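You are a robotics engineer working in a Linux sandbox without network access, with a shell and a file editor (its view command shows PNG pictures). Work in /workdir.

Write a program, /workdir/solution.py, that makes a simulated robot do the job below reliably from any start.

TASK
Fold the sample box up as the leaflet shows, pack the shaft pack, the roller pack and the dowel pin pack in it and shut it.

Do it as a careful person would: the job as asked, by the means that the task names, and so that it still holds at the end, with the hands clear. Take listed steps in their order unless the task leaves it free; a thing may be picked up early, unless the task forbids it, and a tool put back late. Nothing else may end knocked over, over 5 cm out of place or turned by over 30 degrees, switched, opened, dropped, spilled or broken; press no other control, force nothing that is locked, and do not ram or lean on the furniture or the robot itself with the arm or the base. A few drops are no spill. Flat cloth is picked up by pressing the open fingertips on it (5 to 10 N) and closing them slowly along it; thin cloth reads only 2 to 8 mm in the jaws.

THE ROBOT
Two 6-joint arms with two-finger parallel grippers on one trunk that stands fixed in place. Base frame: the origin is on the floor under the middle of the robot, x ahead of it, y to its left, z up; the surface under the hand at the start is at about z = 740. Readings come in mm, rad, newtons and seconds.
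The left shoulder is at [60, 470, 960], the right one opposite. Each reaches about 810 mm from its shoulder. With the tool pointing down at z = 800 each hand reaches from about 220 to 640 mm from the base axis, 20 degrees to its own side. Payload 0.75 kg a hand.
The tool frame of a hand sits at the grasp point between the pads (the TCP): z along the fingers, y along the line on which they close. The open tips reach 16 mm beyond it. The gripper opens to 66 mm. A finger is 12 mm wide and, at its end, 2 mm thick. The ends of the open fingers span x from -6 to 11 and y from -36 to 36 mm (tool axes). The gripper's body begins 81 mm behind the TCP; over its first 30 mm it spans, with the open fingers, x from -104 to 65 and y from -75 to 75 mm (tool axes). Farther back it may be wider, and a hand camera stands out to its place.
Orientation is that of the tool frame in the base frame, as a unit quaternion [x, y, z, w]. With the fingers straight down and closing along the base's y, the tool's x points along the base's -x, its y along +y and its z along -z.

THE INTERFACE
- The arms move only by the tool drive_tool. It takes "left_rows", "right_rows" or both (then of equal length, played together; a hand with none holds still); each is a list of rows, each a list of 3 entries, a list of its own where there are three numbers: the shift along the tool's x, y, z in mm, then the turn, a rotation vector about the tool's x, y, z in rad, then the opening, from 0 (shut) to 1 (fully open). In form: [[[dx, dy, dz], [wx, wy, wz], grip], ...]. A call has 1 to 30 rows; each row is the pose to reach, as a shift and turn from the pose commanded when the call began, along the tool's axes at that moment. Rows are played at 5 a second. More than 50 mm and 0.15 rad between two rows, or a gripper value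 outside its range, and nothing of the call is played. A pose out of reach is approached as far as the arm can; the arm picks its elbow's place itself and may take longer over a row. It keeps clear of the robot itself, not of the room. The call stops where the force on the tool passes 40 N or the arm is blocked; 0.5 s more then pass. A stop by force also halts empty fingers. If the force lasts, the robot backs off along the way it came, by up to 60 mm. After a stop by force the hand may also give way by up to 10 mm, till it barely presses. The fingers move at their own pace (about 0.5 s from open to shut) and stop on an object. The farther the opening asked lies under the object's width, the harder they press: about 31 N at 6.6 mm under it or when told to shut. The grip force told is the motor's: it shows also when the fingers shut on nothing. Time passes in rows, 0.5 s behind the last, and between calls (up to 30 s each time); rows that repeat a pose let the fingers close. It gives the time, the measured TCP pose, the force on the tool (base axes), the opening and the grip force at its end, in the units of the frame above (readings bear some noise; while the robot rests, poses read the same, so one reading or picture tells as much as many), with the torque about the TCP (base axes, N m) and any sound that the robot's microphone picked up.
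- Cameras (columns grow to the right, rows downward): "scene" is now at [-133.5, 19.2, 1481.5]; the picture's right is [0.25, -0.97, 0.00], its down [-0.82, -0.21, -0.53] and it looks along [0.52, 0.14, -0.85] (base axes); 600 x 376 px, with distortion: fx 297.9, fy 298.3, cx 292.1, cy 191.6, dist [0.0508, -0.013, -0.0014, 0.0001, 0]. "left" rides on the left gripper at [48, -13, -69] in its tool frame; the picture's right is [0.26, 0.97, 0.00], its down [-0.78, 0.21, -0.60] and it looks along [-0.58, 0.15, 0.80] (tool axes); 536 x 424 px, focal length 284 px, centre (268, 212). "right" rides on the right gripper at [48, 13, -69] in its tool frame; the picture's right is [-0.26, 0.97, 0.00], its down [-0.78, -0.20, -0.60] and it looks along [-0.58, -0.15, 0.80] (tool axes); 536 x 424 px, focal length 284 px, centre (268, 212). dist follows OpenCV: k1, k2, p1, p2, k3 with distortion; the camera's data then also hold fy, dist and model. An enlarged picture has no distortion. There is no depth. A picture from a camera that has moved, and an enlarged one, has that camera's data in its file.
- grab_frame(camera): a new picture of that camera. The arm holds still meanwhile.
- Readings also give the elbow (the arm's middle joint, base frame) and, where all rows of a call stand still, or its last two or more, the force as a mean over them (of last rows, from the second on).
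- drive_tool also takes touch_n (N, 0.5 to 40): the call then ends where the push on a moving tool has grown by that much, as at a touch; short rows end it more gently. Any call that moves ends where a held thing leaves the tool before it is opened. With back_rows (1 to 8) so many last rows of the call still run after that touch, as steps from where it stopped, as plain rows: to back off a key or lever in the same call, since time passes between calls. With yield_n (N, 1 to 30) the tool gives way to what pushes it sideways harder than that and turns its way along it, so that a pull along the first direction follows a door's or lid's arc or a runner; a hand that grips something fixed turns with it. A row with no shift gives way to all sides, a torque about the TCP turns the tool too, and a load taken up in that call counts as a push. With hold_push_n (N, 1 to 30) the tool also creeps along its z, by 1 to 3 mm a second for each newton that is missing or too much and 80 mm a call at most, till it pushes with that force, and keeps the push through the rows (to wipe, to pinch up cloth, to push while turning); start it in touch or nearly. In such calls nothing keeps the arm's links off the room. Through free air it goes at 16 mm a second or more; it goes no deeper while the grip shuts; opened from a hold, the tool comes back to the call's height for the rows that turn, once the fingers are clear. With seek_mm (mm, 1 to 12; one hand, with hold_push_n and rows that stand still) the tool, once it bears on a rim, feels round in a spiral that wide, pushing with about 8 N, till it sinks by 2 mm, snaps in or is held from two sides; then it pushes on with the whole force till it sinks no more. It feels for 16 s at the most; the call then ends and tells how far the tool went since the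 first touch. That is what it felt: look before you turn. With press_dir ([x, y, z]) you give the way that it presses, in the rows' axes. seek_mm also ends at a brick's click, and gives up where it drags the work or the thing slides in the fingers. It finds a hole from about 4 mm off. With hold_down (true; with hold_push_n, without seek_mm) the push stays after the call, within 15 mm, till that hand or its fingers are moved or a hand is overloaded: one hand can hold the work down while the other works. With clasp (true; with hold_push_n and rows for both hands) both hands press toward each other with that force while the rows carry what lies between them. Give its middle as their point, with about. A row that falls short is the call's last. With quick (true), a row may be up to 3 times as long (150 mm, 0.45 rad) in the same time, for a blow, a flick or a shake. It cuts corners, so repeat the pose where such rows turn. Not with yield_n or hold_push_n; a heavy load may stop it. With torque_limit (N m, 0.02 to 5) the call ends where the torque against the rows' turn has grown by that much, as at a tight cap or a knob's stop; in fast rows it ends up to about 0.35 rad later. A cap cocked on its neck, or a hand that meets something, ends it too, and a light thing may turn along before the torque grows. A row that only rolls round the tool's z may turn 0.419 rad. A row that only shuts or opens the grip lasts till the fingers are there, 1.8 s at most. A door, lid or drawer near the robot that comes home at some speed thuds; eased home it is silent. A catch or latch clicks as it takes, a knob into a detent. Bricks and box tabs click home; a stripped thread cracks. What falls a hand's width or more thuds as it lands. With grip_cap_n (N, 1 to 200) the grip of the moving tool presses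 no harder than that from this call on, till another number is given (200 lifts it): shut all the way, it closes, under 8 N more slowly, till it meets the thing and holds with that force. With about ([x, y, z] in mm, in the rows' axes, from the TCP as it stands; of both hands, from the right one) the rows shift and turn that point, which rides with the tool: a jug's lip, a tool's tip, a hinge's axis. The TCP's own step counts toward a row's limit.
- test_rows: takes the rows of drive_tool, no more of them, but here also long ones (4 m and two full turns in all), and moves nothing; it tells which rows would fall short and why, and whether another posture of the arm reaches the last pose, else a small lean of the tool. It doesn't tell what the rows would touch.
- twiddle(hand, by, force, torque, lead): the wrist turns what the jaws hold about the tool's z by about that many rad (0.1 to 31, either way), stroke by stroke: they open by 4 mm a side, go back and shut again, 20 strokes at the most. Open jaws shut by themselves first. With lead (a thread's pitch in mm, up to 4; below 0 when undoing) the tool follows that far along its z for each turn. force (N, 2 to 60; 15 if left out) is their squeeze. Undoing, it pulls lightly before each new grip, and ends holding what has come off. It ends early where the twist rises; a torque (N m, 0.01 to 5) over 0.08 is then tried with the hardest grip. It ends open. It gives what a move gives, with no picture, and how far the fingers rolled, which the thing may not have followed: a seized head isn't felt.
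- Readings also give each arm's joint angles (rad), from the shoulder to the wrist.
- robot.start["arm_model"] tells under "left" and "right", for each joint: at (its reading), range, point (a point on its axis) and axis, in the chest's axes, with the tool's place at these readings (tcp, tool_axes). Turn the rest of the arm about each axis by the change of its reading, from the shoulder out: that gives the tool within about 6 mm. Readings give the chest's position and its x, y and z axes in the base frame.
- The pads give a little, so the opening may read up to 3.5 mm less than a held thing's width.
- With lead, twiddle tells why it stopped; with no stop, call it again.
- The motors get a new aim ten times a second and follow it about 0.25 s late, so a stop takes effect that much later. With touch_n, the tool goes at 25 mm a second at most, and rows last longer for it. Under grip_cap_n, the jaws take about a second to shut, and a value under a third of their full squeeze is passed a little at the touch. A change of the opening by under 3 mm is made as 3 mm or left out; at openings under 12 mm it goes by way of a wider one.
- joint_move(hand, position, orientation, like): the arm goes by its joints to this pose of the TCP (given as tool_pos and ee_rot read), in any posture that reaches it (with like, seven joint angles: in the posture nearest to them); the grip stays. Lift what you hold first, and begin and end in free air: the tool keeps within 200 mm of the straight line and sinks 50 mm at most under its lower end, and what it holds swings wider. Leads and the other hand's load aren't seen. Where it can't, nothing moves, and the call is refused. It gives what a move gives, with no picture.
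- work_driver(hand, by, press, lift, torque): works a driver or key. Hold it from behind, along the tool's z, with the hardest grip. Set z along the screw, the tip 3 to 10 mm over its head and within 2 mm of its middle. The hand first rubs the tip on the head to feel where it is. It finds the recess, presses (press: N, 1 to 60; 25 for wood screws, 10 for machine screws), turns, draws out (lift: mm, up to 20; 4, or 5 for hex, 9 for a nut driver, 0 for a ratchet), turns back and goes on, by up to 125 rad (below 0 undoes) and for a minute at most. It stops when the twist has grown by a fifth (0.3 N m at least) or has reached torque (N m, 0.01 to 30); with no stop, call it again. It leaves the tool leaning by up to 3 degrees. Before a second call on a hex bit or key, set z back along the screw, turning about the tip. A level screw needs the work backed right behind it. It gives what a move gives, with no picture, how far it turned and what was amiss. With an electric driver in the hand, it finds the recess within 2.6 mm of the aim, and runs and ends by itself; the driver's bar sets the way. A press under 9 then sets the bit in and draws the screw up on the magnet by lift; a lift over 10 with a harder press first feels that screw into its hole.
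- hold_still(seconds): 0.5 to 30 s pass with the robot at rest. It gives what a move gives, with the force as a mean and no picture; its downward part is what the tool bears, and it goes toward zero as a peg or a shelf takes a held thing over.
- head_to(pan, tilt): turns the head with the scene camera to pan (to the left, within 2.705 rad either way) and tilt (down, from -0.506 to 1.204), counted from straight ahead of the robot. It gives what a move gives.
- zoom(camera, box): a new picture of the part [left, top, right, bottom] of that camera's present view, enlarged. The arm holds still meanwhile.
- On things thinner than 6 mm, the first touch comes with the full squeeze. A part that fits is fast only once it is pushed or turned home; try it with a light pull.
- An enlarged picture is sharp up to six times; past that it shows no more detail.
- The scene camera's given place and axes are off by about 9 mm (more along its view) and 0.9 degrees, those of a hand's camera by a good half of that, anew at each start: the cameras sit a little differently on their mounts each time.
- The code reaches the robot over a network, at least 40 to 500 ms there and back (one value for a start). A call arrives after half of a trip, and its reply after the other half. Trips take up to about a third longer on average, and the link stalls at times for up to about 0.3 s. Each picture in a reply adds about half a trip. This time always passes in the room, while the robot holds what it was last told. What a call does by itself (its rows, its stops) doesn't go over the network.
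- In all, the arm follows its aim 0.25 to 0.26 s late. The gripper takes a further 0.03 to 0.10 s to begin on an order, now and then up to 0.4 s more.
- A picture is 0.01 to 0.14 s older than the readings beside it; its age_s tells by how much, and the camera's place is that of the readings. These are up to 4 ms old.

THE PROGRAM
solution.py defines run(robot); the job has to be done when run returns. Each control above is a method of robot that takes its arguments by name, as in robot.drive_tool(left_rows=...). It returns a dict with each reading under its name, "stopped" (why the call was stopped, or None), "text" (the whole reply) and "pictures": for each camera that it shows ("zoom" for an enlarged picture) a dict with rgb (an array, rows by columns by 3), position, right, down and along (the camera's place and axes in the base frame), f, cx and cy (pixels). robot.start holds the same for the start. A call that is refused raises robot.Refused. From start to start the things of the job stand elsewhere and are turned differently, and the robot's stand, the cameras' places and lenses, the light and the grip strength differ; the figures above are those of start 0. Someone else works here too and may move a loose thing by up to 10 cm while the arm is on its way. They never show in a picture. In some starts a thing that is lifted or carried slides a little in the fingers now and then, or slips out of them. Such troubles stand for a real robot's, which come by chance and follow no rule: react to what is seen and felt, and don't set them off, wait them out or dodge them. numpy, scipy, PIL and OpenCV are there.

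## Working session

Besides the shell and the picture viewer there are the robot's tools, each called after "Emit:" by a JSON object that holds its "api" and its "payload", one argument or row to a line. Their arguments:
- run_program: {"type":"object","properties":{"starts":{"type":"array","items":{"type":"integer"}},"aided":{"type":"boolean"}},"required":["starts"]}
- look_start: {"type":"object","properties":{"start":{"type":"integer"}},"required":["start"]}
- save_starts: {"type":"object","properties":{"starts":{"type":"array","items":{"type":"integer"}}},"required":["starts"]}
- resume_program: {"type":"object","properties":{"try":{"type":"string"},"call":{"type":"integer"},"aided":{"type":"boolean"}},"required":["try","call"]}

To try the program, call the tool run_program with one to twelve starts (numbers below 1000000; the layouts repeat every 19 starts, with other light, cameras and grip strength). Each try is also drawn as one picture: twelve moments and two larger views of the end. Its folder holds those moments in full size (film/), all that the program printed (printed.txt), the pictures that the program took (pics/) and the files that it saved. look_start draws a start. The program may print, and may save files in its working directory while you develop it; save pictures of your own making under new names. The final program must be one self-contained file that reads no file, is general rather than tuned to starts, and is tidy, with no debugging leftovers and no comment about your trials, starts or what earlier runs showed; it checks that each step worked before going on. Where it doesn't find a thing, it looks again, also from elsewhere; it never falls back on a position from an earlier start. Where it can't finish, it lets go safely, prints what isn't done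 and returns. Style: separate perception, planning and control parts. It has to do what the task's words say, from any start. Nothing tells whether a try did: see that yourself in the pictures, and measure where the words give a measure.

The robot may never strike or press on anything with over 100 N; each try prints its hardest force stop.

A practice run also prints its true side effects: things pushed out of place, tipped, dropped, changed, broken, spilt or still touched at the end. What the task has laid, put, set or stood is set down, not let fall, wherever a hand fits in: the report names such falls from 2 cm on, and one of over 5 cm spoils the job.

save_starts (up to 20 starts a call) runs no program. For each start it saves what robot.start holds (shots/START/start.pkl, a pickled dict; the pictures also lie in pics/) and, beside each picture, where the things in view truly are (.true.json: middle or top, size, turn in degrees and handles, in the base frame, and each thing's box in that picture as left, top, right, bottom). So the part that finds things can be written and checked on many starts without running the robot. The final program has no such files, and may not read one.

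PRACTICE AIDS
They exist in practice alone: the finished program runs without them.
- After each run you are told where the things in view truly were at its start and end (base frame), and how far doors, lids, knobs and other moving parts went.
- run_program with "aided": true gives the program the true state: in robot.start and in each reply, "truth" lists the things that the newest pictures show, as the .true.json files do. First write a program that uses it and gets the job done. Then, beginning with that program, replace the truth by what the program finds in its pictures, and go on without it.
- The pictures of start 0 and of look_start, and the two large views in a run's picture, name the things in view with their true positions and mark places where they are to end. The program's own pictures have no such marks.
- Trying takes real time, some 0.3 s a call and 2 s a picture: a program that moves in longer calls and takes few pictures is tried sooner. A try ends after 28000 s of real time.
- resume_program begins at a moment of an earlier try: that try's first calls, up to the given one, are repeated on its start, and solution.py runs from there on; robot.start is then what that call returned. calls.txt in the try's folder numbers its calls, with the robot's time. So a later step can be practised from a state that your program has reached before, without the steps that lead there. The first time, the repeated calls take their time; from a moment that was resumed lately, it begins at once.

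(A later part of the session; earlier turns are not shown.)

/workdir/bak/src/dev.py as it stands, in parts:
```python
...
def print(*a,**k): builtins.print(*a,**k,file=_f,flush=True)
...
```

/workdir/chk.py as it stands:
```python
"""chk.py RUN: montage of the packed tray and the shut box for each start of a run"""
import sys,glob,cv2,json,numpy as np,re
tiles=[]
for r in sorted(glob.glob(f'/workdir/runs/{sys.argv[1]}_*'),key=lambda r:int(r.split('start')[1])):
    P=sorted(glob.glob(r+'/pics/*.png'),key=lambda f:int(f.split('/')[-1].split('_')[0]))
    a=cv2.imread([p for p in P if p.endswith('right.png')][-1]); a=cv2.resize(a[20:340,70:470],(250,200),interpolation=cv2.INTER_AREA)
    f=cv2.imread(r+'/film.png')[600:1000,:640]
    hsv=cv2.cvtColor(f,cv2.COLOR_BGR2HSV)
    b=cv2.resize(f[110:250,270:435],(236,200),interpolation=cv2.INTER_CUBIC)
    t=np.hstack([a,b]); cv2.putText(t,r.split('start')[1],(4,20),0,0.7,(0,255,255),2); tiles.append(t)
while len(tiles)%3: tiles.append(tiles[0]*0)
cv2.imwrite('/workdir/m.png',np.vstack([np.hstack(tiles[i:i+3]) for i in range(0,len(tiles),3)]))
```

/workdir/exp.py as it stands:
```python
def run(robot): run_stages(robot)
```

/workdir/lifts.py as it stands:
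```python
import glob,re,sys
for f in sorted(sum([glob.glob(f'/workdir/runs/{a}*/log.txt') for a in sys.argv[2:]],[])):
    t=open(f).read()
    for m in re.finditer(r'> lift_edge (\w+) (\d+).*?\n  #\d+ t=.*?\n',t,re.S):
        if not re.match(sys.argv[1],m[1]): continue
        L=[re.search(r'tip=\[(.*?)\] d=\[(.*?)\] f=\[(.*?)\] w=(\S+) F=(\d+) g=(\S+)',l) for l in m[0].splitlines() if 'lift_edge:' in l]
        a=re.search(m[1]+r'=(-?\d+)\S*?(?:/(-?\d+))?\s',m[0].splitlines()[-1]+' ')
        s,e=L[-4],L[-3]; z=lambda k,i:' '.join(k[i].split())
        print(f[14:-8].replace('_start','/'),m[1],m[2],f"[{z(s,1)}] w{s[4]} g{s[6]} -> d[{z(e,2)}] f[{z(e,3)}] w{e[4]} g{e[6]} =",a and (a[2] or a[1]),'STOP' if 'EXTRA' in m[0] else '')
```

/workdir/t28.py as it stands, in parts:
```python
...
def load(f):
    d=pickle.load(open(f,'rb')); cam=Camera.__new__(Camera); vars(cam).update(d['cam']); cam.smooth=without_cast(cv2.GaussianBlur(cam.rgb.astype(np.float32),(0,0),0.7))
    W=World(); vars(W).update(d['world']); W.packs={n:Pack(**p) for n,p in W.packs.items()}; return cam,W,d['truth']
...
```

View /workdir/m.png

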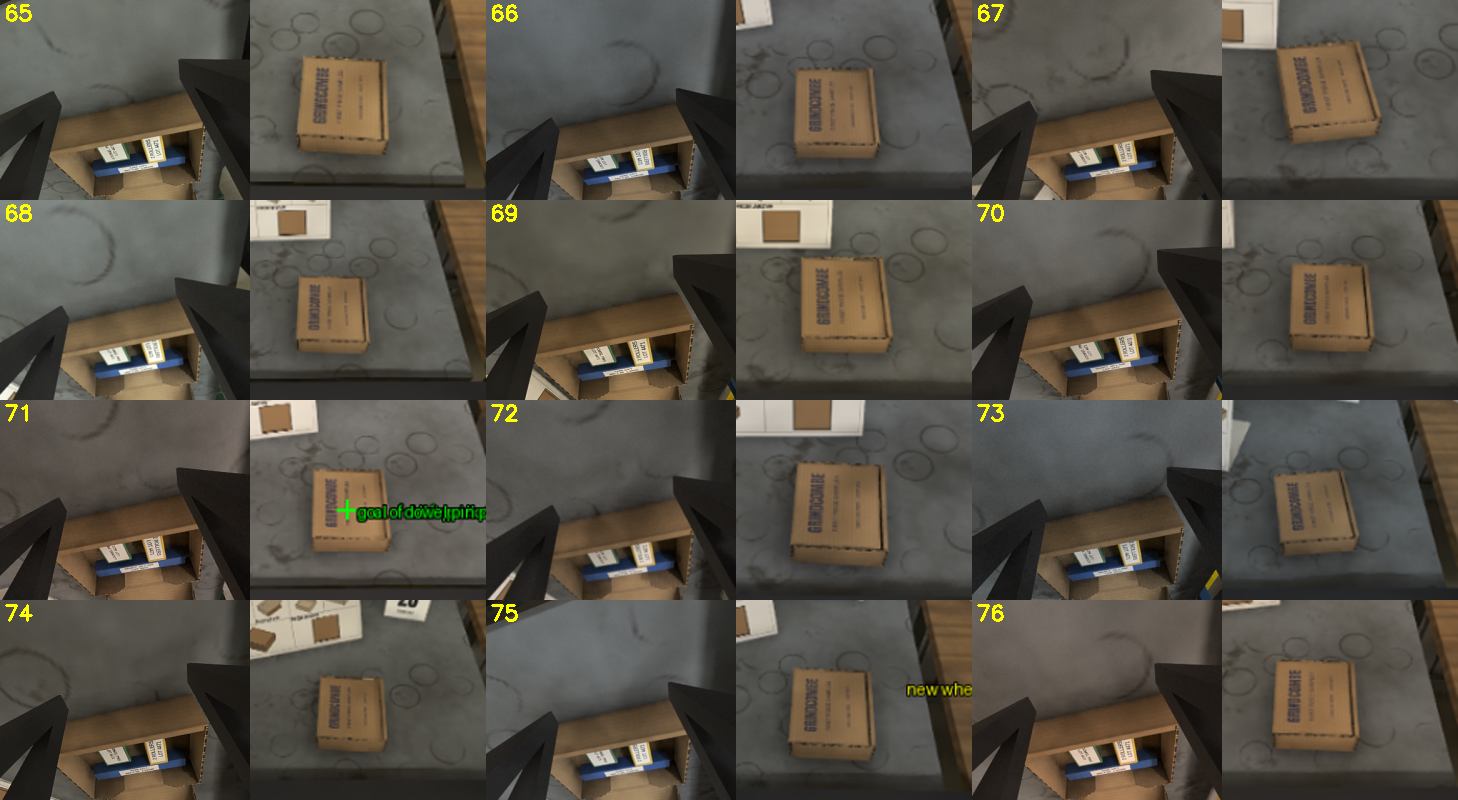

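Emit:
{"api": "run_program", "payload": {
  "starts": [77,78,79,80,81,82,83,98,100]
}}

```text
start 77: the program ran to its end; ended at 970 s after 600 calls; force stops 2, the hardest at 40 N; side effects: none; picture: runs/071_start77/film.png
truly, at the start (base frame, mm): sample box middle [453.0, 269.0, 741.0], turned 35.0 degrees; shaft pack middle [418.0, 27.0, 752.0], turned -8.0 degrees; sample box inside top [452.0, 271.0, 743.0], turned 35.0 degrees; roller pack middle [251.0, -64.0, 754.0], turned -20.0 degrees; dowel pin pack middle [434.0, -85.0, 750.0], turned -27.0 degrees; sample box back wall middle [391.0, 358.0, 741.0], turned to 0.0 degrees (shut 90.0, open 0.0); sample box lid middle [332.0, 442.0, 741.0], turned to -0.0 degrees (shut 90.0, open 0.0); sample box left back ear middle [291.0, 287.0, 741.0], turned to 0.0 degrees (shut 90.0, open 0.0); sample box left front ear middle [414.0, 111.0, 742.0], turned to -0.0 degrees (shut 90.0, open 0.0); sample box right back ear middle [492.0, 428.0, 741.0], turned to 0.0 degrees (shut 90.0, open 0.0); sample box left lid wing middle [238.0, 380.0, 741.0], turned to 0.0 degrees (shut 90.0, open 0.0); sample box right lid wing middle [422.0, 510.0, 741.0], turned to 0.0 degrees (shut 90.0, open 0.0); sample box left side middle [352.0, 199.0, 741.0], turned to -0.0 degrees (shut 90.0, open 0.0); sample box right side middle [554.0, 340.0, 741.0], turned to 0.0 degrees (shut 90.0, open 0.0); sample box lid flap middle [275.0, 523.0, 741.0], turned to 0.0 degrees (shut 90.0, open 0.0); sample box front wall middle [516.0, 181.0, 742.0], turned to -0.0 degrees (shut 90.0, open 0.0)
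truly, at the end (base frame, mm): sample box middle [402.0, -73.0, 741.0], turned -3.0 degrees; shaft pack middle [403.0, -27.0, 755.0], turned -3.0 degrees; roller pack middle [366.0, -84.0, 757.0], turned 88.0 degrees
truly, parts that move: sample box back wall turns from 90 (shut) to 0 (open) degrees: 0 at the start, -0.1 to 90.5 on the way, 87.6 at the end; sample box lid turns from 90 (shut) to 0 (open) degrees: -0 at the start, -2 to 92.6 on the way, 92.6 at the end; sample box left back ear turns from 90 (shut) to 0 (open) degrees: 0 at the start, -53.5 to 159.2 on the way, 90 at the end; sample box left front ear turns from 90 (shut) to 0 (open) degrees: -0 at the start, -53.6 to 161.1 on the way, 89.6 at the end; sample box right back ear turns from 90 (shut) to 0 (open) degrees: 0 at the start, -72 to 159.3 on the way, 90 at the end; sample box left lid wing turns from 90 (shut) to 0 (open) degrees: 0 at the start, 0 to 170.9 on the way, 94.3 at the end; sample box right lid wing turns from 90 (shut) to 0 (open) degrees: 0 at the start, 0 to 172 on the way, 97.3 at the end; sample box left side turns from 90 (shut) to 0 (open) degrees: -0 at the start, -0 to 153.3 on the way, 89.5 at the end
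The box is folded, packed and shut.

start 78: the program ran to its end; ended at 1492 s after 772 calls; force stops 2, the hardest at 40 N; side effects: none; picture: runs/071_start78/film.png
truly, at the start (base frame, mm): sample box middle [326.0, 174.0, 741.0], turned 10.0 degrees; shaft pack middle [363.0, -95.0, 752.0], turned -4.0 degrees; sample box inside top [326.0, 176.0, 743.0], turned 10.0 degrees; roller pack middle [493.0, -212.0, 754.0], turned 82.0 degrees; dowel pin pack middle [573.0, -51.0, 750.0], turned -159.0 degrees; sample box inner wall middle [354.0, 9.0, 741.0], turned to -0.0 degrees (shut 90.0, open 0.0); sample box wall top middle [349.0, 38.0, 741.0], turned to -0.0 degrees (shut 90.0, open 0.0); sample box back wall middle [308.0, 281.0, 741.0], turned to -0.0 degrees (shut 90.0, open 0.0); sample box front wall middle [344.0, 67.0, 741.0], turned to -0.0 degrees (shut 90.0, open 0.0); sample box right side middle [448.0, 194.0, 741.0], turned to 0.0 degrees (shut 90.0, open 0.0); sample box right back ear middle [430.0, 300.0, 741.0], turned to 0.0 degrees (shut 90.0, open 0.0); sample box left front ear middle [223.0, 47.0, 741.0], turned to -0.0 degrees (shut 90.0, open 0.0); sample box right front ear middle [465.0, 88.0, 741.0], turned to -0.0 degrees (shut 90.0, open 0.0); sample box left side middle [205.0, 154.0, 741.0], turned to 0.0 degrees (shut 90.0, open 0.0); sample box lid middle [291.0, 382.0, 741.0], turned to 0.0 degrees (shut 90.0, open 0.0); sample box right lid wing middle [402.0, 404.0, 741.0], turned to 0.0 degrees (shut 90.0, open 0.0)
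truly, at the end (base frame, mm): sample box middle [372.0, -61.0, 741.0], turned -1.0 degrees
truly, parts that move: sample box inner wall turns from 90 (shut) to 0 (open) degrees: -0 at the start, -0 to 154.7 on the way, 94.2 at the end; sample box wall top turns from 90 (shut) to 0 (open) degrees: -0 at the start, -0.3 to 87.6 on the way, 85 at the end; sample box back wall turns from 90 (shut) to 0 (open) degrees: -0 at the start, -0 to 90.5 on the way, 87.6 at the end; sample box front wall turns from 90 (shut) to 0 (open) degrees: -0 at the start, -0.1 to 90.5 on the way, 89.5 at the end; sample box right side turns from 90 (shut) to 0 (open) degrees: 0 at the start, 0 to 160.3 on the way, 89.5 at the end; sample box right back ear turns from 90 (shut) to 0 (open) degrees: 0 at the start, -73.8 to 160.1 on the way, 89.5 at the end; sample box left front ear turns from 90 (shut) to 0 (open) degrees: -0 at the start, -43.7 to 160.8 on the way, 89.6 at the end; sample box right front ear turns from 90 (shut) to 0 (open) degrees: -0 at the start, -75.5 to 158.5 on the way, 89.6 at the end
Trying again, since an edge doesn't come off the table.
Trying again, since an edge doesn't come off the table.
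The box is folded, packed and shut.

start 79: the program ran to its end; ended at 817 s after 543 calls; force stops 3, the hardest at 44 N; side effects: none; picture: runs/071_start79/film.png
truly, at the start (base frame, mm): sample box middle [385.0, 99.0, 741.0], turned -24.0 degrees; shaft pack middle [461.0, -165.0, 752.0], turned -92.0 degrees; sample box inside top [385.0, 101.0, 743.0], turned -24.0 degrees; roller pack middle [276.0, -150.0, 754.0], turned -6.0 degrees; dowel pin pack middle [228.0, -235.0, 750.0], turned -16.0 degrees; sample box left side middle [272.0, 149.0, 741.0], turned to 0.0 degrees (shut 90.0, open 0.0); sample box front wall middle [341.0, 0.0, 741.0], turned to -0.0 degrees (shut 90.0, open 0.0); sample box left front ear middle [229.0, 51.0, 741.0], turned to -0.0 degrees (shut 90.0, open 0.0); sample box wall top middle [328.0, -27.0, 741.0], turned to -0.0 degrees (shut 90.0, open 0.0); sample box back wall middle [429.0, 198.0, 741.0], turned to -0.0 degrees (shut 90.0, open 0.0); sample box left back ear middle [316.0, 248.0, 741.0], turned to 0.0 degrees (shut 90.0, open 0.0); sample box inner wall middle [317.0, -54.0, 741.0], turned to -0.0 degrees (shut 90.0, open 0.0); sample box right side middle [497.0, 49.0, 741.0], turned to 0.0 degrees (shut 90.0, open 0.0); sample box right front ear middle [453.0, -49.0, 741.0], turned to -0.0 degrees (shut 90.0, open 0.0); sample box right back ear middle [541.0, 148.0, 741.0], turned to 0.0 degrees (shut 90.0, open 0.0); sample box lid middle [471.0, 292.0, 741.0], turned to 0.0 degrees (shut 90.0, open 0.0)
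truly, at the end (base frame, mm): sample box middle [367.0, -48.0, 741.0], turned 0.0 degrees
truly, parts that move: sample box left side turns from 90 (shut) to 0 (open) degrees: 0 at the start, 0 to 154.6 on the way, 89.5 at the end; sample box front wall turns from 90 (shut) to 0 (open) degrees: -0 at the start, -0.1 to 90.5 on the way, 89.5 at the end; sample box left front ear turns from 90 (shut) to 0 (open) degrees: -0 at the start, -59.1 to 161.6 on the way, 89.6 at the end; sample box wall top turns from 90 (shut) to 0 (open) degrees: -0 at the start, -0.2 to 88.2 on the way, 85.7 at the end; sample box back wall turns from 90 (shut) to 0 (open) degrees: -0 at the start, -0 to 90.5 on the way, 90.3 at the end; sample box left back ear turns from 90 (shut) to 0 (open) degrees: 0 at the start, -59 to 160.5 on the way, 90 at the end; sample box inner wall turns from 90 (shut) to 0 (open) degrees: -0 at the start, -0 to 154.7 on the way, 93.5 at the end; sample box right side turns from 90 (shut) to 0 (open) degrees: 0 at the start, 0 to 160.4 on the way, 89.5 at the end
The box is folded, packed and shut.

start 80: the program ran to its end; ended at 1043 s after 566 calls; force stops 3, the hardest at 45 N; side effects: none; picture: runs/071_start80/film.png
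truly, at the start (base frame, mm): sample box middle [418.0, 340.0, 741.0], turned 24.0 degrees; shaft pack middle [355.0, -15.0, 752.0], turned 52.0 degrees; sample box inside top [418.0, 342.0, 743.0], turned 24.0 degrees; roller pack middle [518.0, 66.0, 754.0], turned 57.0 degrees; dowel pin pack middle [575.0, -43.0, 750.0], turned 76.0 degrees; sample box back wall middle [374.0, 439.0, 741.0], turned to -0.0 degrees (shut 90.0, open 0.0); sample box lid middle [333.0, 534.0, 741.0], turned to 0.0 degrees (shut 90.0, open 0.0); sample box left back ear middle [262.0, 389.0, 741.0], turned to 0.0 degrees (shut 90.0, open 0.0); sample box right back ear middle [487.0, 489.0, 741.0], turned to 0.0 degrees (shut 90.0, open 0.0); sample box left side middle [306.0, 291.0, 741.0], turned to 0.0 degrees (shut 90.0, open 0.0); sample box right side middle [531.0, 390.0, 741.0], turned to 0.0 degrees (shut 90.0, open 0.0); sample box left lid wing middle [229.0, 491.0, 741.0], turned to 0.0 degrees (shut 90.0, open 0.0); sample box right lid wing middle [434.0, 582.0, 741.0], turned to 0.0 degrees (shut 90.0, open 0.0); sample box front wall middle [462.0, 241.0, 741.0], turned to -0.0 degrees (shut 90.0, open 0.0); sample box lid flap middle [293.0, 624.0, 741.0], turned to 0.0 degrees (shut 90.0, open 0.0); sample box wall top middle [474.0, 214.0, 741.0], turned to -0.0 degrees (shut 90.0, open 0.0)
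truly, at the end (base frame, mm): sample box middle [412.0, -86.0, 741.0], turned -1.0 degrees; roller pack middle [379.0, -99.0, 757.0], turned -91.0 degrees; new wheel middle [530.0, -800.0, 756.0], turned -78.0 degrees
truly, parts that move: sample box back wall turns from 90 (shut) to 0 (open) degrees: -0 at the start, -0 to 90.5 on the way, 87.7 at the end; sample box lid turns from 90 (shut) to 0 (open) degrees: 0 at the start, -2.3 to 92.9 on the way, 92.9 at the end; sample box left back ear turns from 90 (shut) to 0 (open) degrees: 0 at the start, -68.7 to 160.3 on the way, 90 at the end; sample box right back ear turns from 90 (shut) to 0 (open) degrees: 0 at the start, -74.3 to 159.7 on the way, 90 at the end; sample box left side turns from 90 (shut) to 0 (open) degrees: 0 at the start, 0 to 157.1 on the way, 89.5 at the end; sample box right side turns from 90 (shut) to 0 (open) degrees: 0 at the start, 0 to 160.1 on the way, 89.5 at the end; sample box left lid wing turns from 90 (shut) to 0 (open) degrees: 0 at the start, 0 to 170.1 on the way, 92 at the end; sample box right lid wing turns from 90 (shut) to 0 (open) degrees: 0 at the start, 0 to 172 on the way, 98.4 at the end
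The box is folded, packed and shut.

start 81: the program ran to its end; ended at 897 s after 593 calls; force stops 1, the hardest at 40 N; side effects: none; picture: runs/071_start81/film.png
truly, at the start (base frame, mm): sample box middle [344.0, 237.0, 741.0], turned 10.0 degrees; shaft pack middle [411.0, -79.0, 752.0], turned -54.0 degrees; sample box inside top [343.0, 239.0, 743.0], turned 10.0 degrees; roller pack middle [259.0, -85.0, 754.0], turned -133.0 degrees; dowel pin pack middle [251.0, -273.0, 750.0], turned -162.0 degrees; sample box front wall middle [362.0, 130.0, 741.0], turned to -0.0 degrees (shut 90.0, open 0.0); sample box wall top middle [367.0, 101.0, 741.0], turned to -0.0 degrees (shut 90.0, open 0.0); sample box left front ear middle [240.0, 110.0, 741.0], turned to -0.0 degrees (shut 90.0, open 0.0); sample box inner wall middle [372.0, 72.0, 741.0], turned to -0.0 degrees (shut 90.0, open 0.0); sample box left side middle [222.0, 216.0, 741.0], turned to 0.0 degrees (shut 90.0, open 0.0); sample box right front ear middle [483.0, 152.0, 741.0], turned to -0.0 degrees (shut 90.0, open 0.0); sample box right side middle [465.0, 258.0, 741.0], turned to 0.0 degrees (shut 90.0, open 0.0); sample box back wall middle [325.0, 344.0, 741.0], turned to -0.0 degrees (shut 90.0, open 0.0); sample box left back ear middle [204.0, 322.0, 741.0], turned to 0.0 degrees (shut 90.0, open 0.0); leaflet middle [606.0, 296.0, 873.0], turned -83.0 degrees; sample box right back ear middle [447.0, 364.0, 741.0], turned to 0.0 degrees (shut 90.0, open 0.0)
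truly, at the end (base frame, mm): sample box middle [413.0, -86.0, 741.0], turned 4.0 degrees; dowel pin pack middle [444.0, -98.0, 753.0], turned -86.0 degrees
truly, parts that move: sample box front wall turns from 90 (shut) to 0 (open) degrees: -0 at the start, -0.1 to 90.5 on the way, 89.5 at the end; sample box wall top turns from 90 (shut) to 0 (open) degrees: -0 at the start, -0.3 to 89.2 on the way, 84.7 at the end; sample box left front ear turns from 90 (shut) to 0 (open) degrees: -0 at the start, -50.5 to 160.7 on the way, 89.6 at the end; sample box inner wall turns from 90 (shut) to 0 (open) degrees: -0 at the start, -0 to 154.8 on the way, 94.5 at the end; sample box left side turns from 90 (shut) to 0 (open) degrees: 0 at the start, 0 to 154.1 on the way, 89.6 at the end; sample box right front ear turns from 90 (shut) to 0 (open) degrees: -0 at the start, -74.7 to 160.5 on the way, 89.6 at the end; sample box right side turns from 90 (shut) to 0 (open) degrees: 0 at the start, 0 to 160.1 on the way, 89.6 at the end; sample box back wall turns from 90 (shut) to 0 (open) degrees: -0 at the start, -0.5 to 90.5 on the way, 88.1 at the end
The box is folded, packed and shut.

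start 82: the program ran to its end; ended at 1183 s after 680 calls; force stops 2, the hardest at 40 N; side effects: none; picture: runs/071_start82/film.png
truly, at the start (base frame, mm): sample box middle [392.0, 124.0, 741.0], turned 31.0 degrees; shaft pack middle [444.0, -102.0, 752.0], turned 18.0 degrees; sample box inside top [391.0, 126.0, 743.0], turned 31.0 degrees; roller pack middle [311.0, -271.0, 754.0], turned 124.0 degrees; dowel pin pack middle [408.0, -222.0, 750.0], turned 106.0 degrees; sample box back wall middle [336.0, 217.0, 741.0], turned to -0.0 degrees (shut 90.0, open 0.0); sample box right side middle [497.0, 188.0, 741.0], turned to 0.0 degrees (shut 90.0, open 0.0); sample box front wall middle [448.0, 32.0, 741.0], turned to -0.0 degrees (shut 90.0, open 0.0); sample box left side middle [286.0, 61.0, 741.0], turned to 0.0 degrees (shut 90.0, open 0.0); sample box right back ear middle [442.0, 280.0, 741.0], turned to 0.0 degrees (shut 90.0, open 0.0); sample box left back ear middle [231.0, 153.0, 741.0], turned to 0.0 degrees (shut 90.0, open 0.0); sample box wall top middle [463.0, 6.0, 741.0], turned to -0.0 degrees (shut 90.0, open 0.0); sample box right front ear middle [553.0, 96.0, 741.0], turned to -0.0 degrees (shut 90.0, open 0.0); sample box left front ear middle [342.0, -31.0, 741.0], turned to -0.0 degrees (shut 90.0, open 0.0); sample box lid middle [283.0, 306.0, 741.0], turned to -0.0 degrees (shut 90.0, open 0.0); sample box inner wall middle [478.0, -19.0, 741.0], turned to -0.0 degrees (shut 90.0, open 0.0)
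truly, at the end (base frame, mm): sample box middle [386.0, -65.0, 741.0], turned -3.0 degrees; shaft pack middle [390.0, -19.0, 755.0], turned -3.0 degrees
truly, parts that move: sample box back wall turns from 90 (shut) to 0 (open) degrees: -0 at the start, -0.7 to 90.5 on the way, 90.3 at the end; sample box right side turns from 90 (shut) to 0 (open) degrees: 0 at the start, 0 to 160.1 on the way, 89.5 at the end; sample box front wall turns from 90 (shut) to 0 (open) degrees: -0 at the start, -0.1 to 90.6 on the way, 89.5 at the end; sample box left side turns from 90 (shut) to 0 (open) degrees: 0 at the start, 0 to 156.3 on the way, 89.5 at the end; sample box right back ear turns from 90 (shut) to 0 (open) degrees: 0 at the start, -74.6 to 159.3 on the way, 89.8 at the end; sample box left back ear turns from 90 (shut) to 0 (open) degrees: 0 at the start, -65.2 to 159.9 on the way, 90 at the end; sample box wall top turns from 90 (shut) to 0 (open) degrees: -0 at the start, -0.3 to 87.8 on the way, 84.9 at the end; sample box right front ear turns from 90 (shut) to 0 (open) degrees: -0 at the start, -74.7 to 160.6 on the way, 89.6 at the end
The box is folded, packed and shut.

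start 83: the program ran to its end; ended at 841 s after 553 calls; force stops 3, the hardest at 40 N; side effects: none; picture: runs/071_start83/film.png
truly, at the start (base frame, mm): sample box middle [375.0, 147.0, 741.0], turned 2.0 degrees; shaft pack middle [523.0, -166.0, 752.0], turned -11.0 degrees; sample box inside top [375.0, 149.0, 743.0], turned 2.0 degrees; roller pack middle [375.0, -222.0, 754.0], turned -45.0 degrees; dowel pin pack middle [537.0, -327.0, 750.0], turned 166.0 degrees; sample box left side middle [252.0, 143.0, 741.0], turned to 0.0 degrees (shut 90.0, open 0.0); sample box left front ear middle [256.0, 36.0, 741.0], turned to -0.0 degrees (shut 90.0, open 0.0); sample box front wall middle [379.0, 39.0, 741.0], turned to -0.0 degrees (shut 90.0, open 0.0); sample box inner wall middle [380.0, -20.0, 741.0], turned to -0.0 degrees (shut 90.0, open 0.0); sample box wall top middle [379.0, 9.0, 741.0], turned to -0.0 degrees (shut 90.0, open 0.0); sample box left back ear middle [249.0, 251.0, 741.0], turned to 0.0 degrees (shut 90.0, open 0.0); sample box back wall middle [372.0, 255.0, 741.0], turned to -0.0 degrees (shut 90.0, open 0.0); sample box right side middle [498.0, 151.0, 741.0], turned to 0.0 degrees (shut 90.0, open 0.0); sample box right front ear middle [501.0, 43.0, 741.0], turned to -0.0 degrees (shut 90.0, open 0.0); sample box left lid wing middle [257.0, 358.0, 741.0], turned to 0.0 degrees (shut 90.0, open 0.0); sample box right back ear middle [495.0, 258.0, 741.0], turned to 0.0 degrees (shut 90.0, open 0.0)
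truly, at the end (base frame, mm): sample box middle [397.0, -79.0, 741.0], turned -2.0 degrees
truly, parts that move: sample box left side turns from 90 (shut) to 0 (open) degrees: 0 at the start, 0 to 161 on the way, 89.5 at the end; sample box left front ear turns from 90 (shut) to 0 (open) degrees: -0 at the start, -77.7 to 159.3 on the way, 89.6 at the end; sample box front wall turns from 90 (shut) to 0 (open) degrees: -0 at the start, -0.1 to 90.5 on the way, 89.5 at the end; sample box inner wall turns from 90 (shut) to 0 (open) degrees: -0 at the start, -0 to 154.8 on the way, 93.8 at the end; sample box wall top turns from 90 (shut) to 0 (open) degrees: -0 at the start, -0.3 to 87.7 on the way, 85.4 at the end; sample box left back ear turns from 90 (shut) to 0 (open) degrees: 0 at the start, -73.7 to 160.5 on the way, 90 at the end; sample box back wall turns from 90 (shut) to 0 (open) degrees: -0 at the start, -0 to 90.5 on the way, 87.6 at the end; sample box right side turns from 90 (shut) to 0 (open) degrees: 0 at the start, 0 to 159.9 on the way, 89.5 at the end
Trying again, since stopped in row 8 (right hand): the held thing left the tool; the commanded pose is now the measured one.
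The box is folded, packed and shut.

start 98: the program ran to its end; ended at 831 s after 540 calls; force stops 2, the hardest at 45 N; side effects: none; picture: runs/071_start98/film.png
truly, at the start (base frame, mm): sample box middle [385.0, 99.0, 741.0], turned -24.0 degrees; shaft pack middle [461.0, -165.0, 752.0], turned -92.0 degrees; sample box inside top [385.0, 101.0, 743.0], turned -24.0 degrees; roller pack middle [276.0, -150.0, 754.0], turned -6.0 degrees; dowel pin pack middle [228.0, -235.0, 750.0], turned -16.0 degrees; sample box front wall middle [341.0, 0.0, 741.0], turned to -0.0 degrees (shut 90.0, open 0.0); sample box left side middle [272.0, 149.0, 741.0], turned to 0.0 degrees (shut 90.0, open 0.0); sample box wall top middle [328.0, -27.0, 741.0], turned to -0.0 degrees (shut 90.0, open 0.0); sample box left front ear middle [229.0, 51.0, 741.0], turned to -0.0 degrees (shut 90.0, open 0.0); sample box inner wall middle [317.0, -54.0, 741.0], turned to -0.0 degrees (shut 90.0, open 0.0); sample box back wall middle [429.0, 198.0, 741.0], turned to -0.0 degrees (shut 90.0, open 0.0); sample box right side middle [497.0, 49.0, 741.0], turned to 0.0 degrees (shut 90.0, open 0.0); sample box left back ear middle [316.0, 248.0, 741.0], turned to 0.0 degrees (shut 90.0, open 0.0); sample box right front ear middle [453.0, -49.0, 741.0], turned to -0.0 degrees (shut 90.0, open 0.0); sample box right back ear middle [541.0, 148.0, 741.0], turned to 0.0 degrees (shut 90.0, open 0.0); sample box lid middle [471.0, 292.0, 741.0], turned to 0.0 degrees (shut 90.0, open 0.0)
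truly, at the end (base frame, mm): sample box middle [368.0, -49.0, 741.0], turned 0.0 degrees
truly, parts that move: sample box front wall turns from 90 (shut) to 0 (open) degrees: -0 at the start, -0.1 to 90.5 on the way, 89.5 at the end; sample box left side turns from 90 (shut) to 0 (open) degrees: 0 at the start, 0 to 153.4 on the way, 89.5 at the end; sample box wall top turns from 90 (shut) to 0 (open) degrees: -0 at the start, -0.3 to 87.9 on the way, 85.3 at the end; sample box left front ear turns from 90 (shut) to 0 (open) degrees: -0 at the start, -55.1 to 160.3 on the way, 89.6 at the end; sample box inner wall turns from 90 (shut) to 0 (open) degrees: -0 at the start, -0 to 154.8 on the way, 93.9 at the end; sample box back wall turns from 90 (shut) to 0 (open) degrees: -0 at the start, -0 to 90.5 on the way, 90.3 at the end; sample box right side turns from 90 (shut) to 0 (open) degrees: 0 at the start, 0 to 161.2 on the way, 89.5 at the end; sample box left back ear turns from 90 (shut) to 0 (open) degrees: 0 at the start, -55 to 160.3 on the way, 90 at the end
The box is folded, packed and shut.

start 100: the program ran to its end; ended at 980 s after 680 calls; force stops 1, the hardest at 40 N; side effects: none; picture: runs/071_start100/film.png
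truly, at the start (base frame, mm): sample box middle [344.0, 237.0, 741.0], turned 10.0 degrees; shaft pack middle [411.0, -79.0, 752.0], turned -54.0 degrees; sample box inside top [343.0, 239.0, 743.0], turned 10.0 degrees; roller pack middle [259.0, -85.0, 754.0], turned -133.0 degrees; dowel pin pack middle [251.0, -273.0, 750.0], turned -162.0 degrees; sample box inner wall middle [372.0, 72.0, 741.0], turned to -0.0 degrees (shut 90.0, open 0.0); sample box left front ear middle [240.0, 110.0, 741.0], turned to -0.0 degrees (shut 90.0, open 0.0); sample box wall top middle [367.0, 101.0, 741.0], turned to -0.0 degrees (shut 90.0, open 0.0); sample box front wall middle [362.0, 130.0, 741.0], turned to -0.0 degrees (shut 90.0, open 0.0); sample box right front ear middle [483.0, 152.0, 741.0], turned to -0.0 degrees (shut 90.0, open 0.0); sample box right side middle [465.0, 258.0, 741.0], turned to 0.0 degrees (shut 90.0, open 0.0); sample box left side middle [222.0, 216.0, 741.0], turned to 0.0 degrees (shut 90.0, open 0.0); leaflet middle [606.0, 296.0, 873.0], turned -83.0 degrees; sample box back wall middle [325.0, 344.0, 741.0], turned to -0.0 degrees (shut 90.0, open 0.0); sample box right back ear middle [447.0, 364.0, 741.0], turned to 0.0 degrees (shut 90.0, open 0.0); sample box left back ear middle [204.0, 322.0, 741.0], turned to 0.0 degrees (shut 90.0, open 0.0)
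truly, at the end (base frame, mm): sample box middle [420.0, -88.0, 741.0], turned 5.0 degrees; dowel pin pack middle [451.0, -101.0, 753.0], turned -85.0 degrees
truly, parts that move: sample box inner wall turns from 90 (shut) to 0 (open) degrees: -0 at the start, -0 to 154.9 on the way, 96 at the end; sample box left front ear turns from 90 (shut) to 0 (open) degrees: -0 at the start, -47.5 to 160.7 on the way, 89.6 at the end; sample box wall top turns from 90 (shut) to 0 (open) degrees: -0 at the start, -0.3 to 88 on the way, 83.2 at the end; sample box front wall turns from 90 (shut) to 0 (open) degrees: -0 at the start, -0.1 to 90.5 on the way, 89.5 at the end; sample box right front ear turns from 90 (shut) to 0 (open) degrees: -0 at the start, -77.7 to 156.9 on the way, 89.6 at the end; sample box right side turns from 90 (shut) to 0 (open) degrees: 0 at the start, 0 to 161 on the way, 89.5 at the end; sample box left side turns from 90 (shut) to 0 (open) degrees: 0 at the start, 0 to 153.3 on the way, 89.5 at the end; sample box back wall turns from 90 (shut) to 0 (open) degrees: -0 at the start, -0.8 to 90.5 on the way, 90.3 at the end
The box is folded, packed and shut.
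```

```bash
cd /workdir && cmp solution.py bak/final_070.py && echo same; python3 chk.py 071; sed -n '1,3p' runs/071_start78/calls.txt | cut -c1-250; grep -n "grip_cap_n" runs/071_start78/calls.txt | head -3 | cut -c1-250
```

```text
same
1 2.3 s joint_move
2 4.8 s joint_move
3 6.4 s head_to
```

View /workdir/m.png

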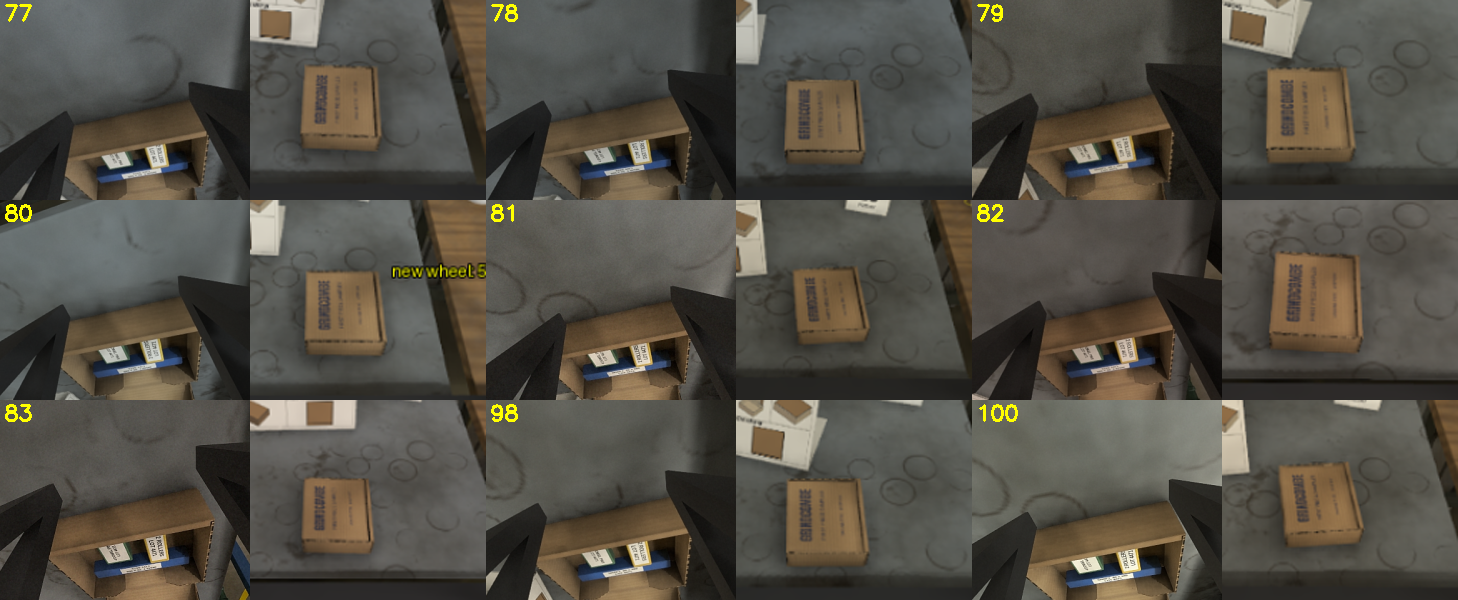

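```bash
cd /workdir && ./mk exp.py
```

```text
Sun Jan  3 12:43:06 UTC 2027
```

Emit:
{"api": "run_program", "payload": {
  "starts": [78,82,83,100],
  "aided": true
}}

```text
start 78: the program ran to its end; ended at 1140 s after 589 calls; force stops 4, the hardest at 47 N; side effects: none; picture: runs/072_start78/film.png
truly, at the start (base frame, mm): sample box middle [326.0, 174.0, 741.0], turned 10.0 degrees; shaft pack middle [363.0, -95.0, 752.0], turned -4.0 degrees; sample box inside top [326.0, 176.0, 743.0], turned 10.0 degrees; roller pack middle [493.0, -212.0, 754.0], turned 82.0 degrees; dowel pin pack middle [573.0, -51.0, 750.0], turned -159.0 degrees; sample box inner wall middle [354.0, 9.0, 741.0], turned to -0.0 degrees (shut 90.0, open 0.0); sample box wall top middle [349.0, 38.0, 741.0], turned to -0.0 degrees (shut 90.0, open 0.0); sample box back wall middle [308.0, 281.0, 741.0], turned to -0.0 degrees (shut 90.0, open 0.0); sample box front wall middle [344.0, 67.0, 741.0], turned to -0.0 degrees (shut 90.0, open 0.0); sample box right side middle [448.0, 194.0, 741.0], turned to 0.0 degrees (shut 90.0, open 0.0); sample box right back ear middle [430.0, 300.0, 741.0], turned to 0.0 degrees (shut 90.0, open 0.0); sample box left front ear middle [223.0, 47.0, 741.0], turned to -0.0 degrees (shut 90.0, open 0.0); sample box right front ear middle [465.0, 88.0, 741.0], turned to -0.0 degrees (shut 90.0, open 0.0); sample box left side middle [205.0, 154.0, 741.0], turned to 0.0 degrees (shut 90.0, open 0.0); sample box lid middle [291.0, 382.0, 741.0], turned to 0.0 degrees (shut 90.0, open 0.0); sample box right lid wing middle [402.0, 404.0, 741.0], turned to 0.0 degrees (shut 90.0, open 0.0)
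truly, at the end (base frame, mm): sample box middle [389.0, -76.0, 741.0], turned -2.0 degrees
truly, parts that move: sample box inner wall turns from 90 (shut) to 0 (open) degrees: -0 at the start, -0 to 154.7 on the way, 98 at the end; sample box wall top turns from 90 (shut) to 0 (open) degrees: -0 at the start, -0.4 to 84.3 on the way, 81.1 at the end; sample box back wall turns from 90 (shut) to 0 (open) degrees: -0 at the start, -0 to 90.5 on the way, 87.6 at the end; sample box front wall turns from 90 (shut) to 0 (open) degrees: -0 at the start, -0.1 to 90.5 on the way, 89.5 at the end; sample box right side turns from 90 (shut) to 0 (open) degrees: 0 at the start, 0 to 160.1 on the way, 89.5 at the end; sample box right back ear turns from 90 (shut) to 0 (open) degrees: 0 at the start, -72.6 to 159.1 on the way, 90 at the end; sample box left front ear turns from 90 (shut) to 0 (open) degrees: -0 at the start, -44.8 to 161.6 on the way, 89.6 at the end; sample box right front ear turns from 90 (shut) to 0 (open) degrees: -0 at the start, -74.9 to 163.6 on the way, 89.6 at the end

start 82: the program ran to its end; ended at 1017 s after 584 calls; force stops 1, the hardest at 40 N; side effects: none; picture: runs/072_start82/film.png
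truly, at the start (base frame, mm): sample box middle [392.0, 124.0, 741.0], turned 31.0 degrees; shaft pack middle [444.0, -102.0, 752.0], turned 18.0 degrees; sample box inside top [391.0, 126.0, 743.0], turned 31.0 degrees; roller pack middle [311.0, -271.0, 754.0], turned 124.0 degrees; dowel pin pack middle [408.0, -222.0, 750.0], turned 106.0 degrees; sample box back wall middle [336.0, 217.0, 741.0], turned to -0.0 degrees (shut 90.0, open 0.0); sample box right side middle [497.0, 188.0, 741.0], turned to 0.0 degrees (shut 90.0, open 0.0); sample box front wall middle [448.0, 32.0, 741.0], turned to -0.0 degrees (shut 90.0, open 0.0); sample box left side middle [286.0, 61.0, 741.0], turned to 0.0 degrees (shut 90.0, open 0.0); sample box right back ear middle [442.0, 280.0, 741.0], turned to 0.0 degrees (shut 90.0, open 0.0); sample box left back ear middle [231.0, 153.0, 741.0], turned to 0.0 degrees (shut 90.0, open 0.0); sample box wall top middle [463.0, 6.0, 741.0], turned to -0.0 degrees (shut 90.0, open 0.0); sample box right front ear middle [553.0, 96.0, 741.0], turned to -0.0 degrees (shut 90.0, open 0.0); sample box left front ear middle [342.0, -31.0, 741.0], turned to -0.0 degrees (shut 90.0, open 0.0); sample box lid middle [283.0, 306.0, 741.0], turned to -0.0 degrees (shut 90.0, open 0.0); sample box inner wall middle [478.0, -19.0, 741.0], turned to -0.0 degrees (shut 90.0, open 0.0)
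truly, at the end (base frame, mm): sample box middle [387.0, -66.0, 741.0], turned -3.0 degrees; shaft pack middle [390.0, -20.0, 755.0], turned -3.0 degrees
truly, parts that move: sample box back wall turns from 90 (shut) to 0 (open) degrees: -0 at the start, -0.2 to 90.5 on the way, 87.6 at the end; sample box right side turns from 90 (shut) to 0 (open) degrees: 0 at the start, 0 to 160.3 on the way, 89.7 at the end; sample box front wall turns from 90 (shut) to 0 (open) degrees: -0 at the start, -0.1 to 90.5 on the way, 89.5 at the end; sample box left side turns from 90 (shut) to 0 (open) degrees: 0 at the start, 0 to 160.9 on the way, 89.7 at the end; sample box right back ear turns from 90 (shut) to 0 (open) degrees: 0 at the start, -74.4 to 163.3 on the way, 90 at the end; sample box left back ear turns from 90 (shut) to 0 (open) degrees: 0 at the start, -72.5 to 162 on the way, 90 at the end; sample box wall top turns from 90 (shut) to 0 (open) degrees: -0 at the start, -0.3 to 88.2 on the way, 85.3 at the end; sample box right front ear turns from 90 (shut) to 0 (open) degrees: -0 at the start, -75.5 to 159.8 on the way, 89.6 at the end

start 83: the program ran to its end; ended at 863 s after 565 calls; force stops 1, the hardest at 42 N; side effects: none; picture: runs/072_start83/film.png
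truly, at the start (base frame, mm): sample box middle [375.0, 147.0, 741.0], turned 2.0 degrees; shaft pack middle [523.0, -166.0, 752.0], turned -11.0 degrees; sample box inside top [375.0, 149.0, 743.0], turned 2.0 degrees; roller pack middle [375.0, -222.0, 754.0], turned -45.0 degrees; dowel pin pack middle [537.0, -327.0, 750.0], turned 166.0 degrees; sample box left side middle [252.0, 143.0, 741.0], turned to 0.0 degrees (shut 90.0, open 0.0); sample box left front ear middle [256.0, 36.0, 741.0], turned to -0.0 degrees (shut 90.0, open 0.0); sample box front wall middle [379.0, 39.0, 741.0], turned to -0.0 degrees (shut 90.0, open 0.0); sample box inner wall middle [380.0, -20.0, 741.0], turned to -0.0 degrees (shut 90.0, open 0.0); sample box wall top middle [379.0, 9.0, 741.0], turned to -0.0 degrees (shut 90.0, open 0.0); sample box left back ear middle [249.0, 251.0, 741.0], turned to 0.0 degrees (shut 90.0, open 0.0); sample box back wall middle [372.0, 255.0, 741.0], turned to -0.0 degrees (shut 90.0, open 0.0); sample box right side middle [498.0, 151.0, 741.0], turned to 0.0 degrees (shut 90.0, open 0.0); sample box right front ear middle [501.0, 43.0, 741.0], turned to -0.0 degrees (shut 90.0, open 0.0); sample box left lid wing middle [257.0, 358.0, 741.0], turned to 0.0 degrees (shut 90.0, open 0.0); sample box right back ear middle [495.0, 258.0, 741.0], turned to 0.0 degrees (shut 90.0, open 0.0)
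truly, at the end (base frame, mm): sample box middle [397.0, -77.0, 741.0], turned -1.0 degrees
truly, parts that move: sample box left side turns from 90 (shut) to 0 (open) degrees: 0 at the start, 0 to 160.8 on the way, 89.5 at the end; sample box left front ear turns from 90 (shut) to 0 (open) degrees: -0 at the start, -77.2 to 162.8 on the way, 89.6 at the end; sample box front wall turns from 90 (shut) to 0 (open) degrees: -0 at the start, -0.1 to 90.5 on the way, 89.5 at the end; sample box inner wall turns from 90 (shut) to 0 (open) degrees: -0 at the start, -0 to 154.8 on the way, 93.8 at the end; sample box wall top turns from 90 (shut) to 0 (open) degrees: -0 at the start, -0.3 to 87.9 on the way, 85.5 at the end; sample box left back ear turns from 90 (shut) to 0 (open) degrees: 0 at the start, -72.4 to 158.5 on the way, 90 at the end; sample box back wall turns from 90 (shut) to 0 (open) degrees: -0 at the start, -0 to 90.5 on the way, 90.3 at the end; sample box right side turns from 90 (shut) to 0 (open) degrees: 0 at the start, 0 to 161 on the way, 89.5 at the end

start 100: the program ran to its end; ended at 949 s after 648 calls; force stops 2, the hardest at 40 N; side effects: none; picture: runs/072_start100/film.png
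truly, at the start (base frame, mm): sample box middle [344.0, 237.0, 741.0], turned 10.0 degrees; shaft pack middle [411.0, -79.0, 752.0], turned -54.0 degrees; sample box inside top [343.0, 239.0, 743.0], turned 10.0 degrees; roller pack middle [259.0, -85.0, 754.0], turned -133.0 degrees; dowel pin pack middle [251.0, -273.0, 750.0], turned -162.0 degrees; sample box inner wall middle [372.0, 72.0, 741.0], turned to -0.0 degrees (shut 90.0, open 0.0); sample box left front ear middle [240.0, 110.0, 741.0], turned to -0.0 degrees (shut 90.0, open 0.0); sample box wall top middle [367.0, 101.0, 741.0], turned to -0.0 degrees (shut 90.0, open 0.0); sample box front wall middle [362.0, 130.0, 741.0], turned to -0.0 degrees (shut 90.0, open 0.0); sample box right front ear middle [483.0, 152.0, 741.0], turned to -0.0 degrees (shut 90.0, open 0.0); sample box right side middle [465.0, 258.0, 741.0], turned to 0.0 degrees (shut 90.0, open 0.0); sample box left side middle [222.0, 216.0, 741.0], turned to 0.0 degrees (shut 90.0, open 0.0); leaflet middle [606.0, 296.0, 873.0], turned -83.0 degrees; sample box back wall middle [325.0, 344.0, 741.0], turned to -0.0 degrees (shut 90.0, open 0.0); sample box right back ear middle [447.0, 364.0, 741.0], turned to 0.0 degrees (shut 90.0, open 0.0); sample box left back ear middle [204.0, 322.0, 741.0], turned to 0.0 degrees (shut 90.0, open 0.0)
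truly, at the end (base frame, mm): sample box middle [400.0, -74.0, 741.0], turned -1.0 degrees; shaft pack middle [400.0, -27.0, 755.0], turned 179.0 degrees; dowel pin pack middle [430.0, -89.0, 753.0], turned -91.0 degrees
truly, parts that move: sample box inner wall turns from 90 (shut) to 0 (open) degrees: -0 at the start, -0 to 154.9 on the way, 95.6 at the end; sample box left front ear turns from 90 (shut) to 0 (open) degrees: -0 at the start, -77.8 to 161.6 on the way, 89.6 at the end; sample box wall top turns from 90 (shut) to 0 (open) degrees: -0 at the start, -0.3 to 89.1 on the way, 83.6 at the end; sample box front wall turns from 90 (shut) to 0 (open) degrees: -0 at the start, -0.1 to 90.5 on the way, 89.5 at the end; sample box right front ear turns from 90 (shut) to 0 (open) degrees: -0 at the start, -77.3 to 158.6 on the way, 89.6 at the end; sample box right side turns from 90 (shut) to 0 (open) degrees: 0 at the start, 0 to 160.8 on the way, 89.5 at the end; sample box left side turns from 90 (shut) to 0 (open) degrees: 0 at the start, 0 to 161 on the way, 89.5 at the end; sample box back wall turns from 90 (shut) to 0 (open) degrees: -0 at the start, -1.4 to 90.5 on the way, 87.6 at the end
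```

```bash
cd /workdir && cp bak/final_070.py solution.py; ./sm 72 | grep "^##\|Trying" | cut -c1-200; python3 lifts.py . 072 > /tmp/l.txt; grep "/78 " /tmp/l.txt | cut -c5-130; ls runs/071_start78/film; python3 - <<'EOF'
import glob,json,numpy as np
for s in (78,):
  out=[]
  for f in sorted(glob.glob(f'/workdir/runs/071_start{s}/pics/*_left.json'),key=lambda f:int(f.split('/')[-1].split('_')[0])):
    j=json.load(open(f)); out.append(f.split('/')[-1].split('_')[0]+':'+','.join(str(round(v)) for v in j['position'][:2]))
  print(*out)
EOF
ls runs/071_start78/pics | grep left | tr '\n' ' ' | sed 's/_left.png//g'; grep -n head_to runs/071_start78/calls.txt runs/071_start83/calls.txt
```

```text
## start100: l.wingL:2 carry:2 drag:6 take_pack:6 l.wingR:3 p.sideR:2 lower_pack:6 
## start78: drag:2 l.sideR:2 take_pack:6 l.wingR:4 lower_pack:6 
## start82: drag:3 l.sideR:2 take_pack:6 lower_pack:6 l.sideL:2 
## start83: drag:2 l.sideR:2 take_pack:6 p.sideR:2 lower_pack:5 l.sideL:2 
Trying again, since stopped in row 11 (right hand): the held thing left the tool
78 sideR 12 [117.5 37.1 2.1] w61.9 g9.8 -> d[-10.5 -1.3 -4.6] f[0.5 -4. -27.5] w44.6 g0.0 = 11 
78 sideR 11 [117.6 35.4 2.4] w59.0 g10.0 -> d[-5. -0.5 -1.8] f[-5.4 -0. -25.7] w49.7 g8.3 = 21 
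78 sideL 14 [-118.6 35.7 2.9] w63.4 g13.1 -> d[-2.3 2.1 -1.3] f[5.7 -2.2 -32.5] w52.6 g11.3 = 18 
78 inner 14 [1. -166.4 2.9] w52.9 g12.7 -> d[-1.3 -1.4 -0.1] f[-1. 3.4 -23.7] w47.9 g13.3 = 14 
78 flap 14 [-0.7 302.7 1.5] w57.2 g12.3 -> d[-0.5 3.7 -1.9] f[-2. -4.2 -25.4] w47.2 g9.2 = 18 
78 wingR 12 [106.1 230.9 3.5] w59.8 g10.2 -> d[-7.7 -0.4 -5.2] f[0.2 -2.2 -25.8] w38.9 g0.1 = -1 
78 wingR 11 [107. 229.4 3.3] w57.2 g9.4 -> d[-5.7 -0.4 -4.] f[0.1 -2.6 -25.6] w41.0 g0.1 = -1 
78 wingR 12 [106. 229.7 3.6] w59.0 g10.2 -> d[-6.8 0.1 -4.] f[-0.2 -3.7 -29.] w41.8 g0.0 = None 
78 wingR 10 [107.6 230.1 3.1] w56.5 g9.4 -> d[-0.7 0.3 -0.] f[-4. -0.6 -25.3] w51.8 g8.3 = 20 
78 wingL 14 [-102. 230.3 20.3] w50.4 g9.7 -> d[-2.3 -0.9 -1.6] f[0.5 -0.2 -1.1] w54.0 g0.1 = 22 STOP
00_0s.png
01_40s.png
02_89s.png
03_143s.png
04_231s.png
05_359s.png
06_560s.png
07_693s.png
08_857s.png
09_1037s.png
10_1247s.png
11_1492s.png
000:309,205 009:249,166 012:310,323 014:213,80 017:362,155 019:217,182 022:314,278 024:454,297 135:332,385 145:322,384 151:319,384 164:319,385 203:277,213 209:273,213 223:273,214 235:310,232 249:432,229 378:382,366 392:384,365 404:364,472 413:451,285 424:452,284 437:452,285 451:452,285 465:452,284 477:452,285 490:451,284 510:451,283 523:451,284 536:451,284 549:451,284 562:451,285 575:451,285 586:451,284 606:451,285 619:451,285 633:451,285 646:451,285 659:451,285 671:450,286 684:311,288 698:308,288 708:382,365
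000_left.json 000 009_left.json 009 012_left.json 012 014_left.json 014 017_left.json 017 019_left.json 019 022_left.json 022 024_left.json 024 135_left.json 135 145_left.json 145 151_left.json 151 164_left.json 164 203_left.json 203 209_left.json 209 223_left.json 223 235_left.json 235 249_left.json 249 378_left.json 378 392_left.json 392 404_left.json 404 413_left.json 413 424_left.json 424 437_left.json 437 451_left.json 451 465_left.json 465 477_left.json 477 490_left.json 490 510_left.json 510 523_left.json 523 536_left.json 536 549_left.json 549 562_left.json 562 575_left.json 575 586_left.json 586 606_left.json 606 619_left.json 619 633_left.json 633 646_left.json 646 659_left.json 659 671_left.json 671 684_left.json 684 698_left.json 698 708_left.json 708 runs/071_start78/calls.txt:3:3 6.4 s head_to
runs/071_start78/calls.txt:449:449 885.5 s head_to
runs/071_start78/calls.txt:542:542 1064.7 s head_to
runs/071_start83/calls.txt:3:3 5.9 s head_to
runs/071_start83/calls.txt:54:54 67.3 s head_to
```

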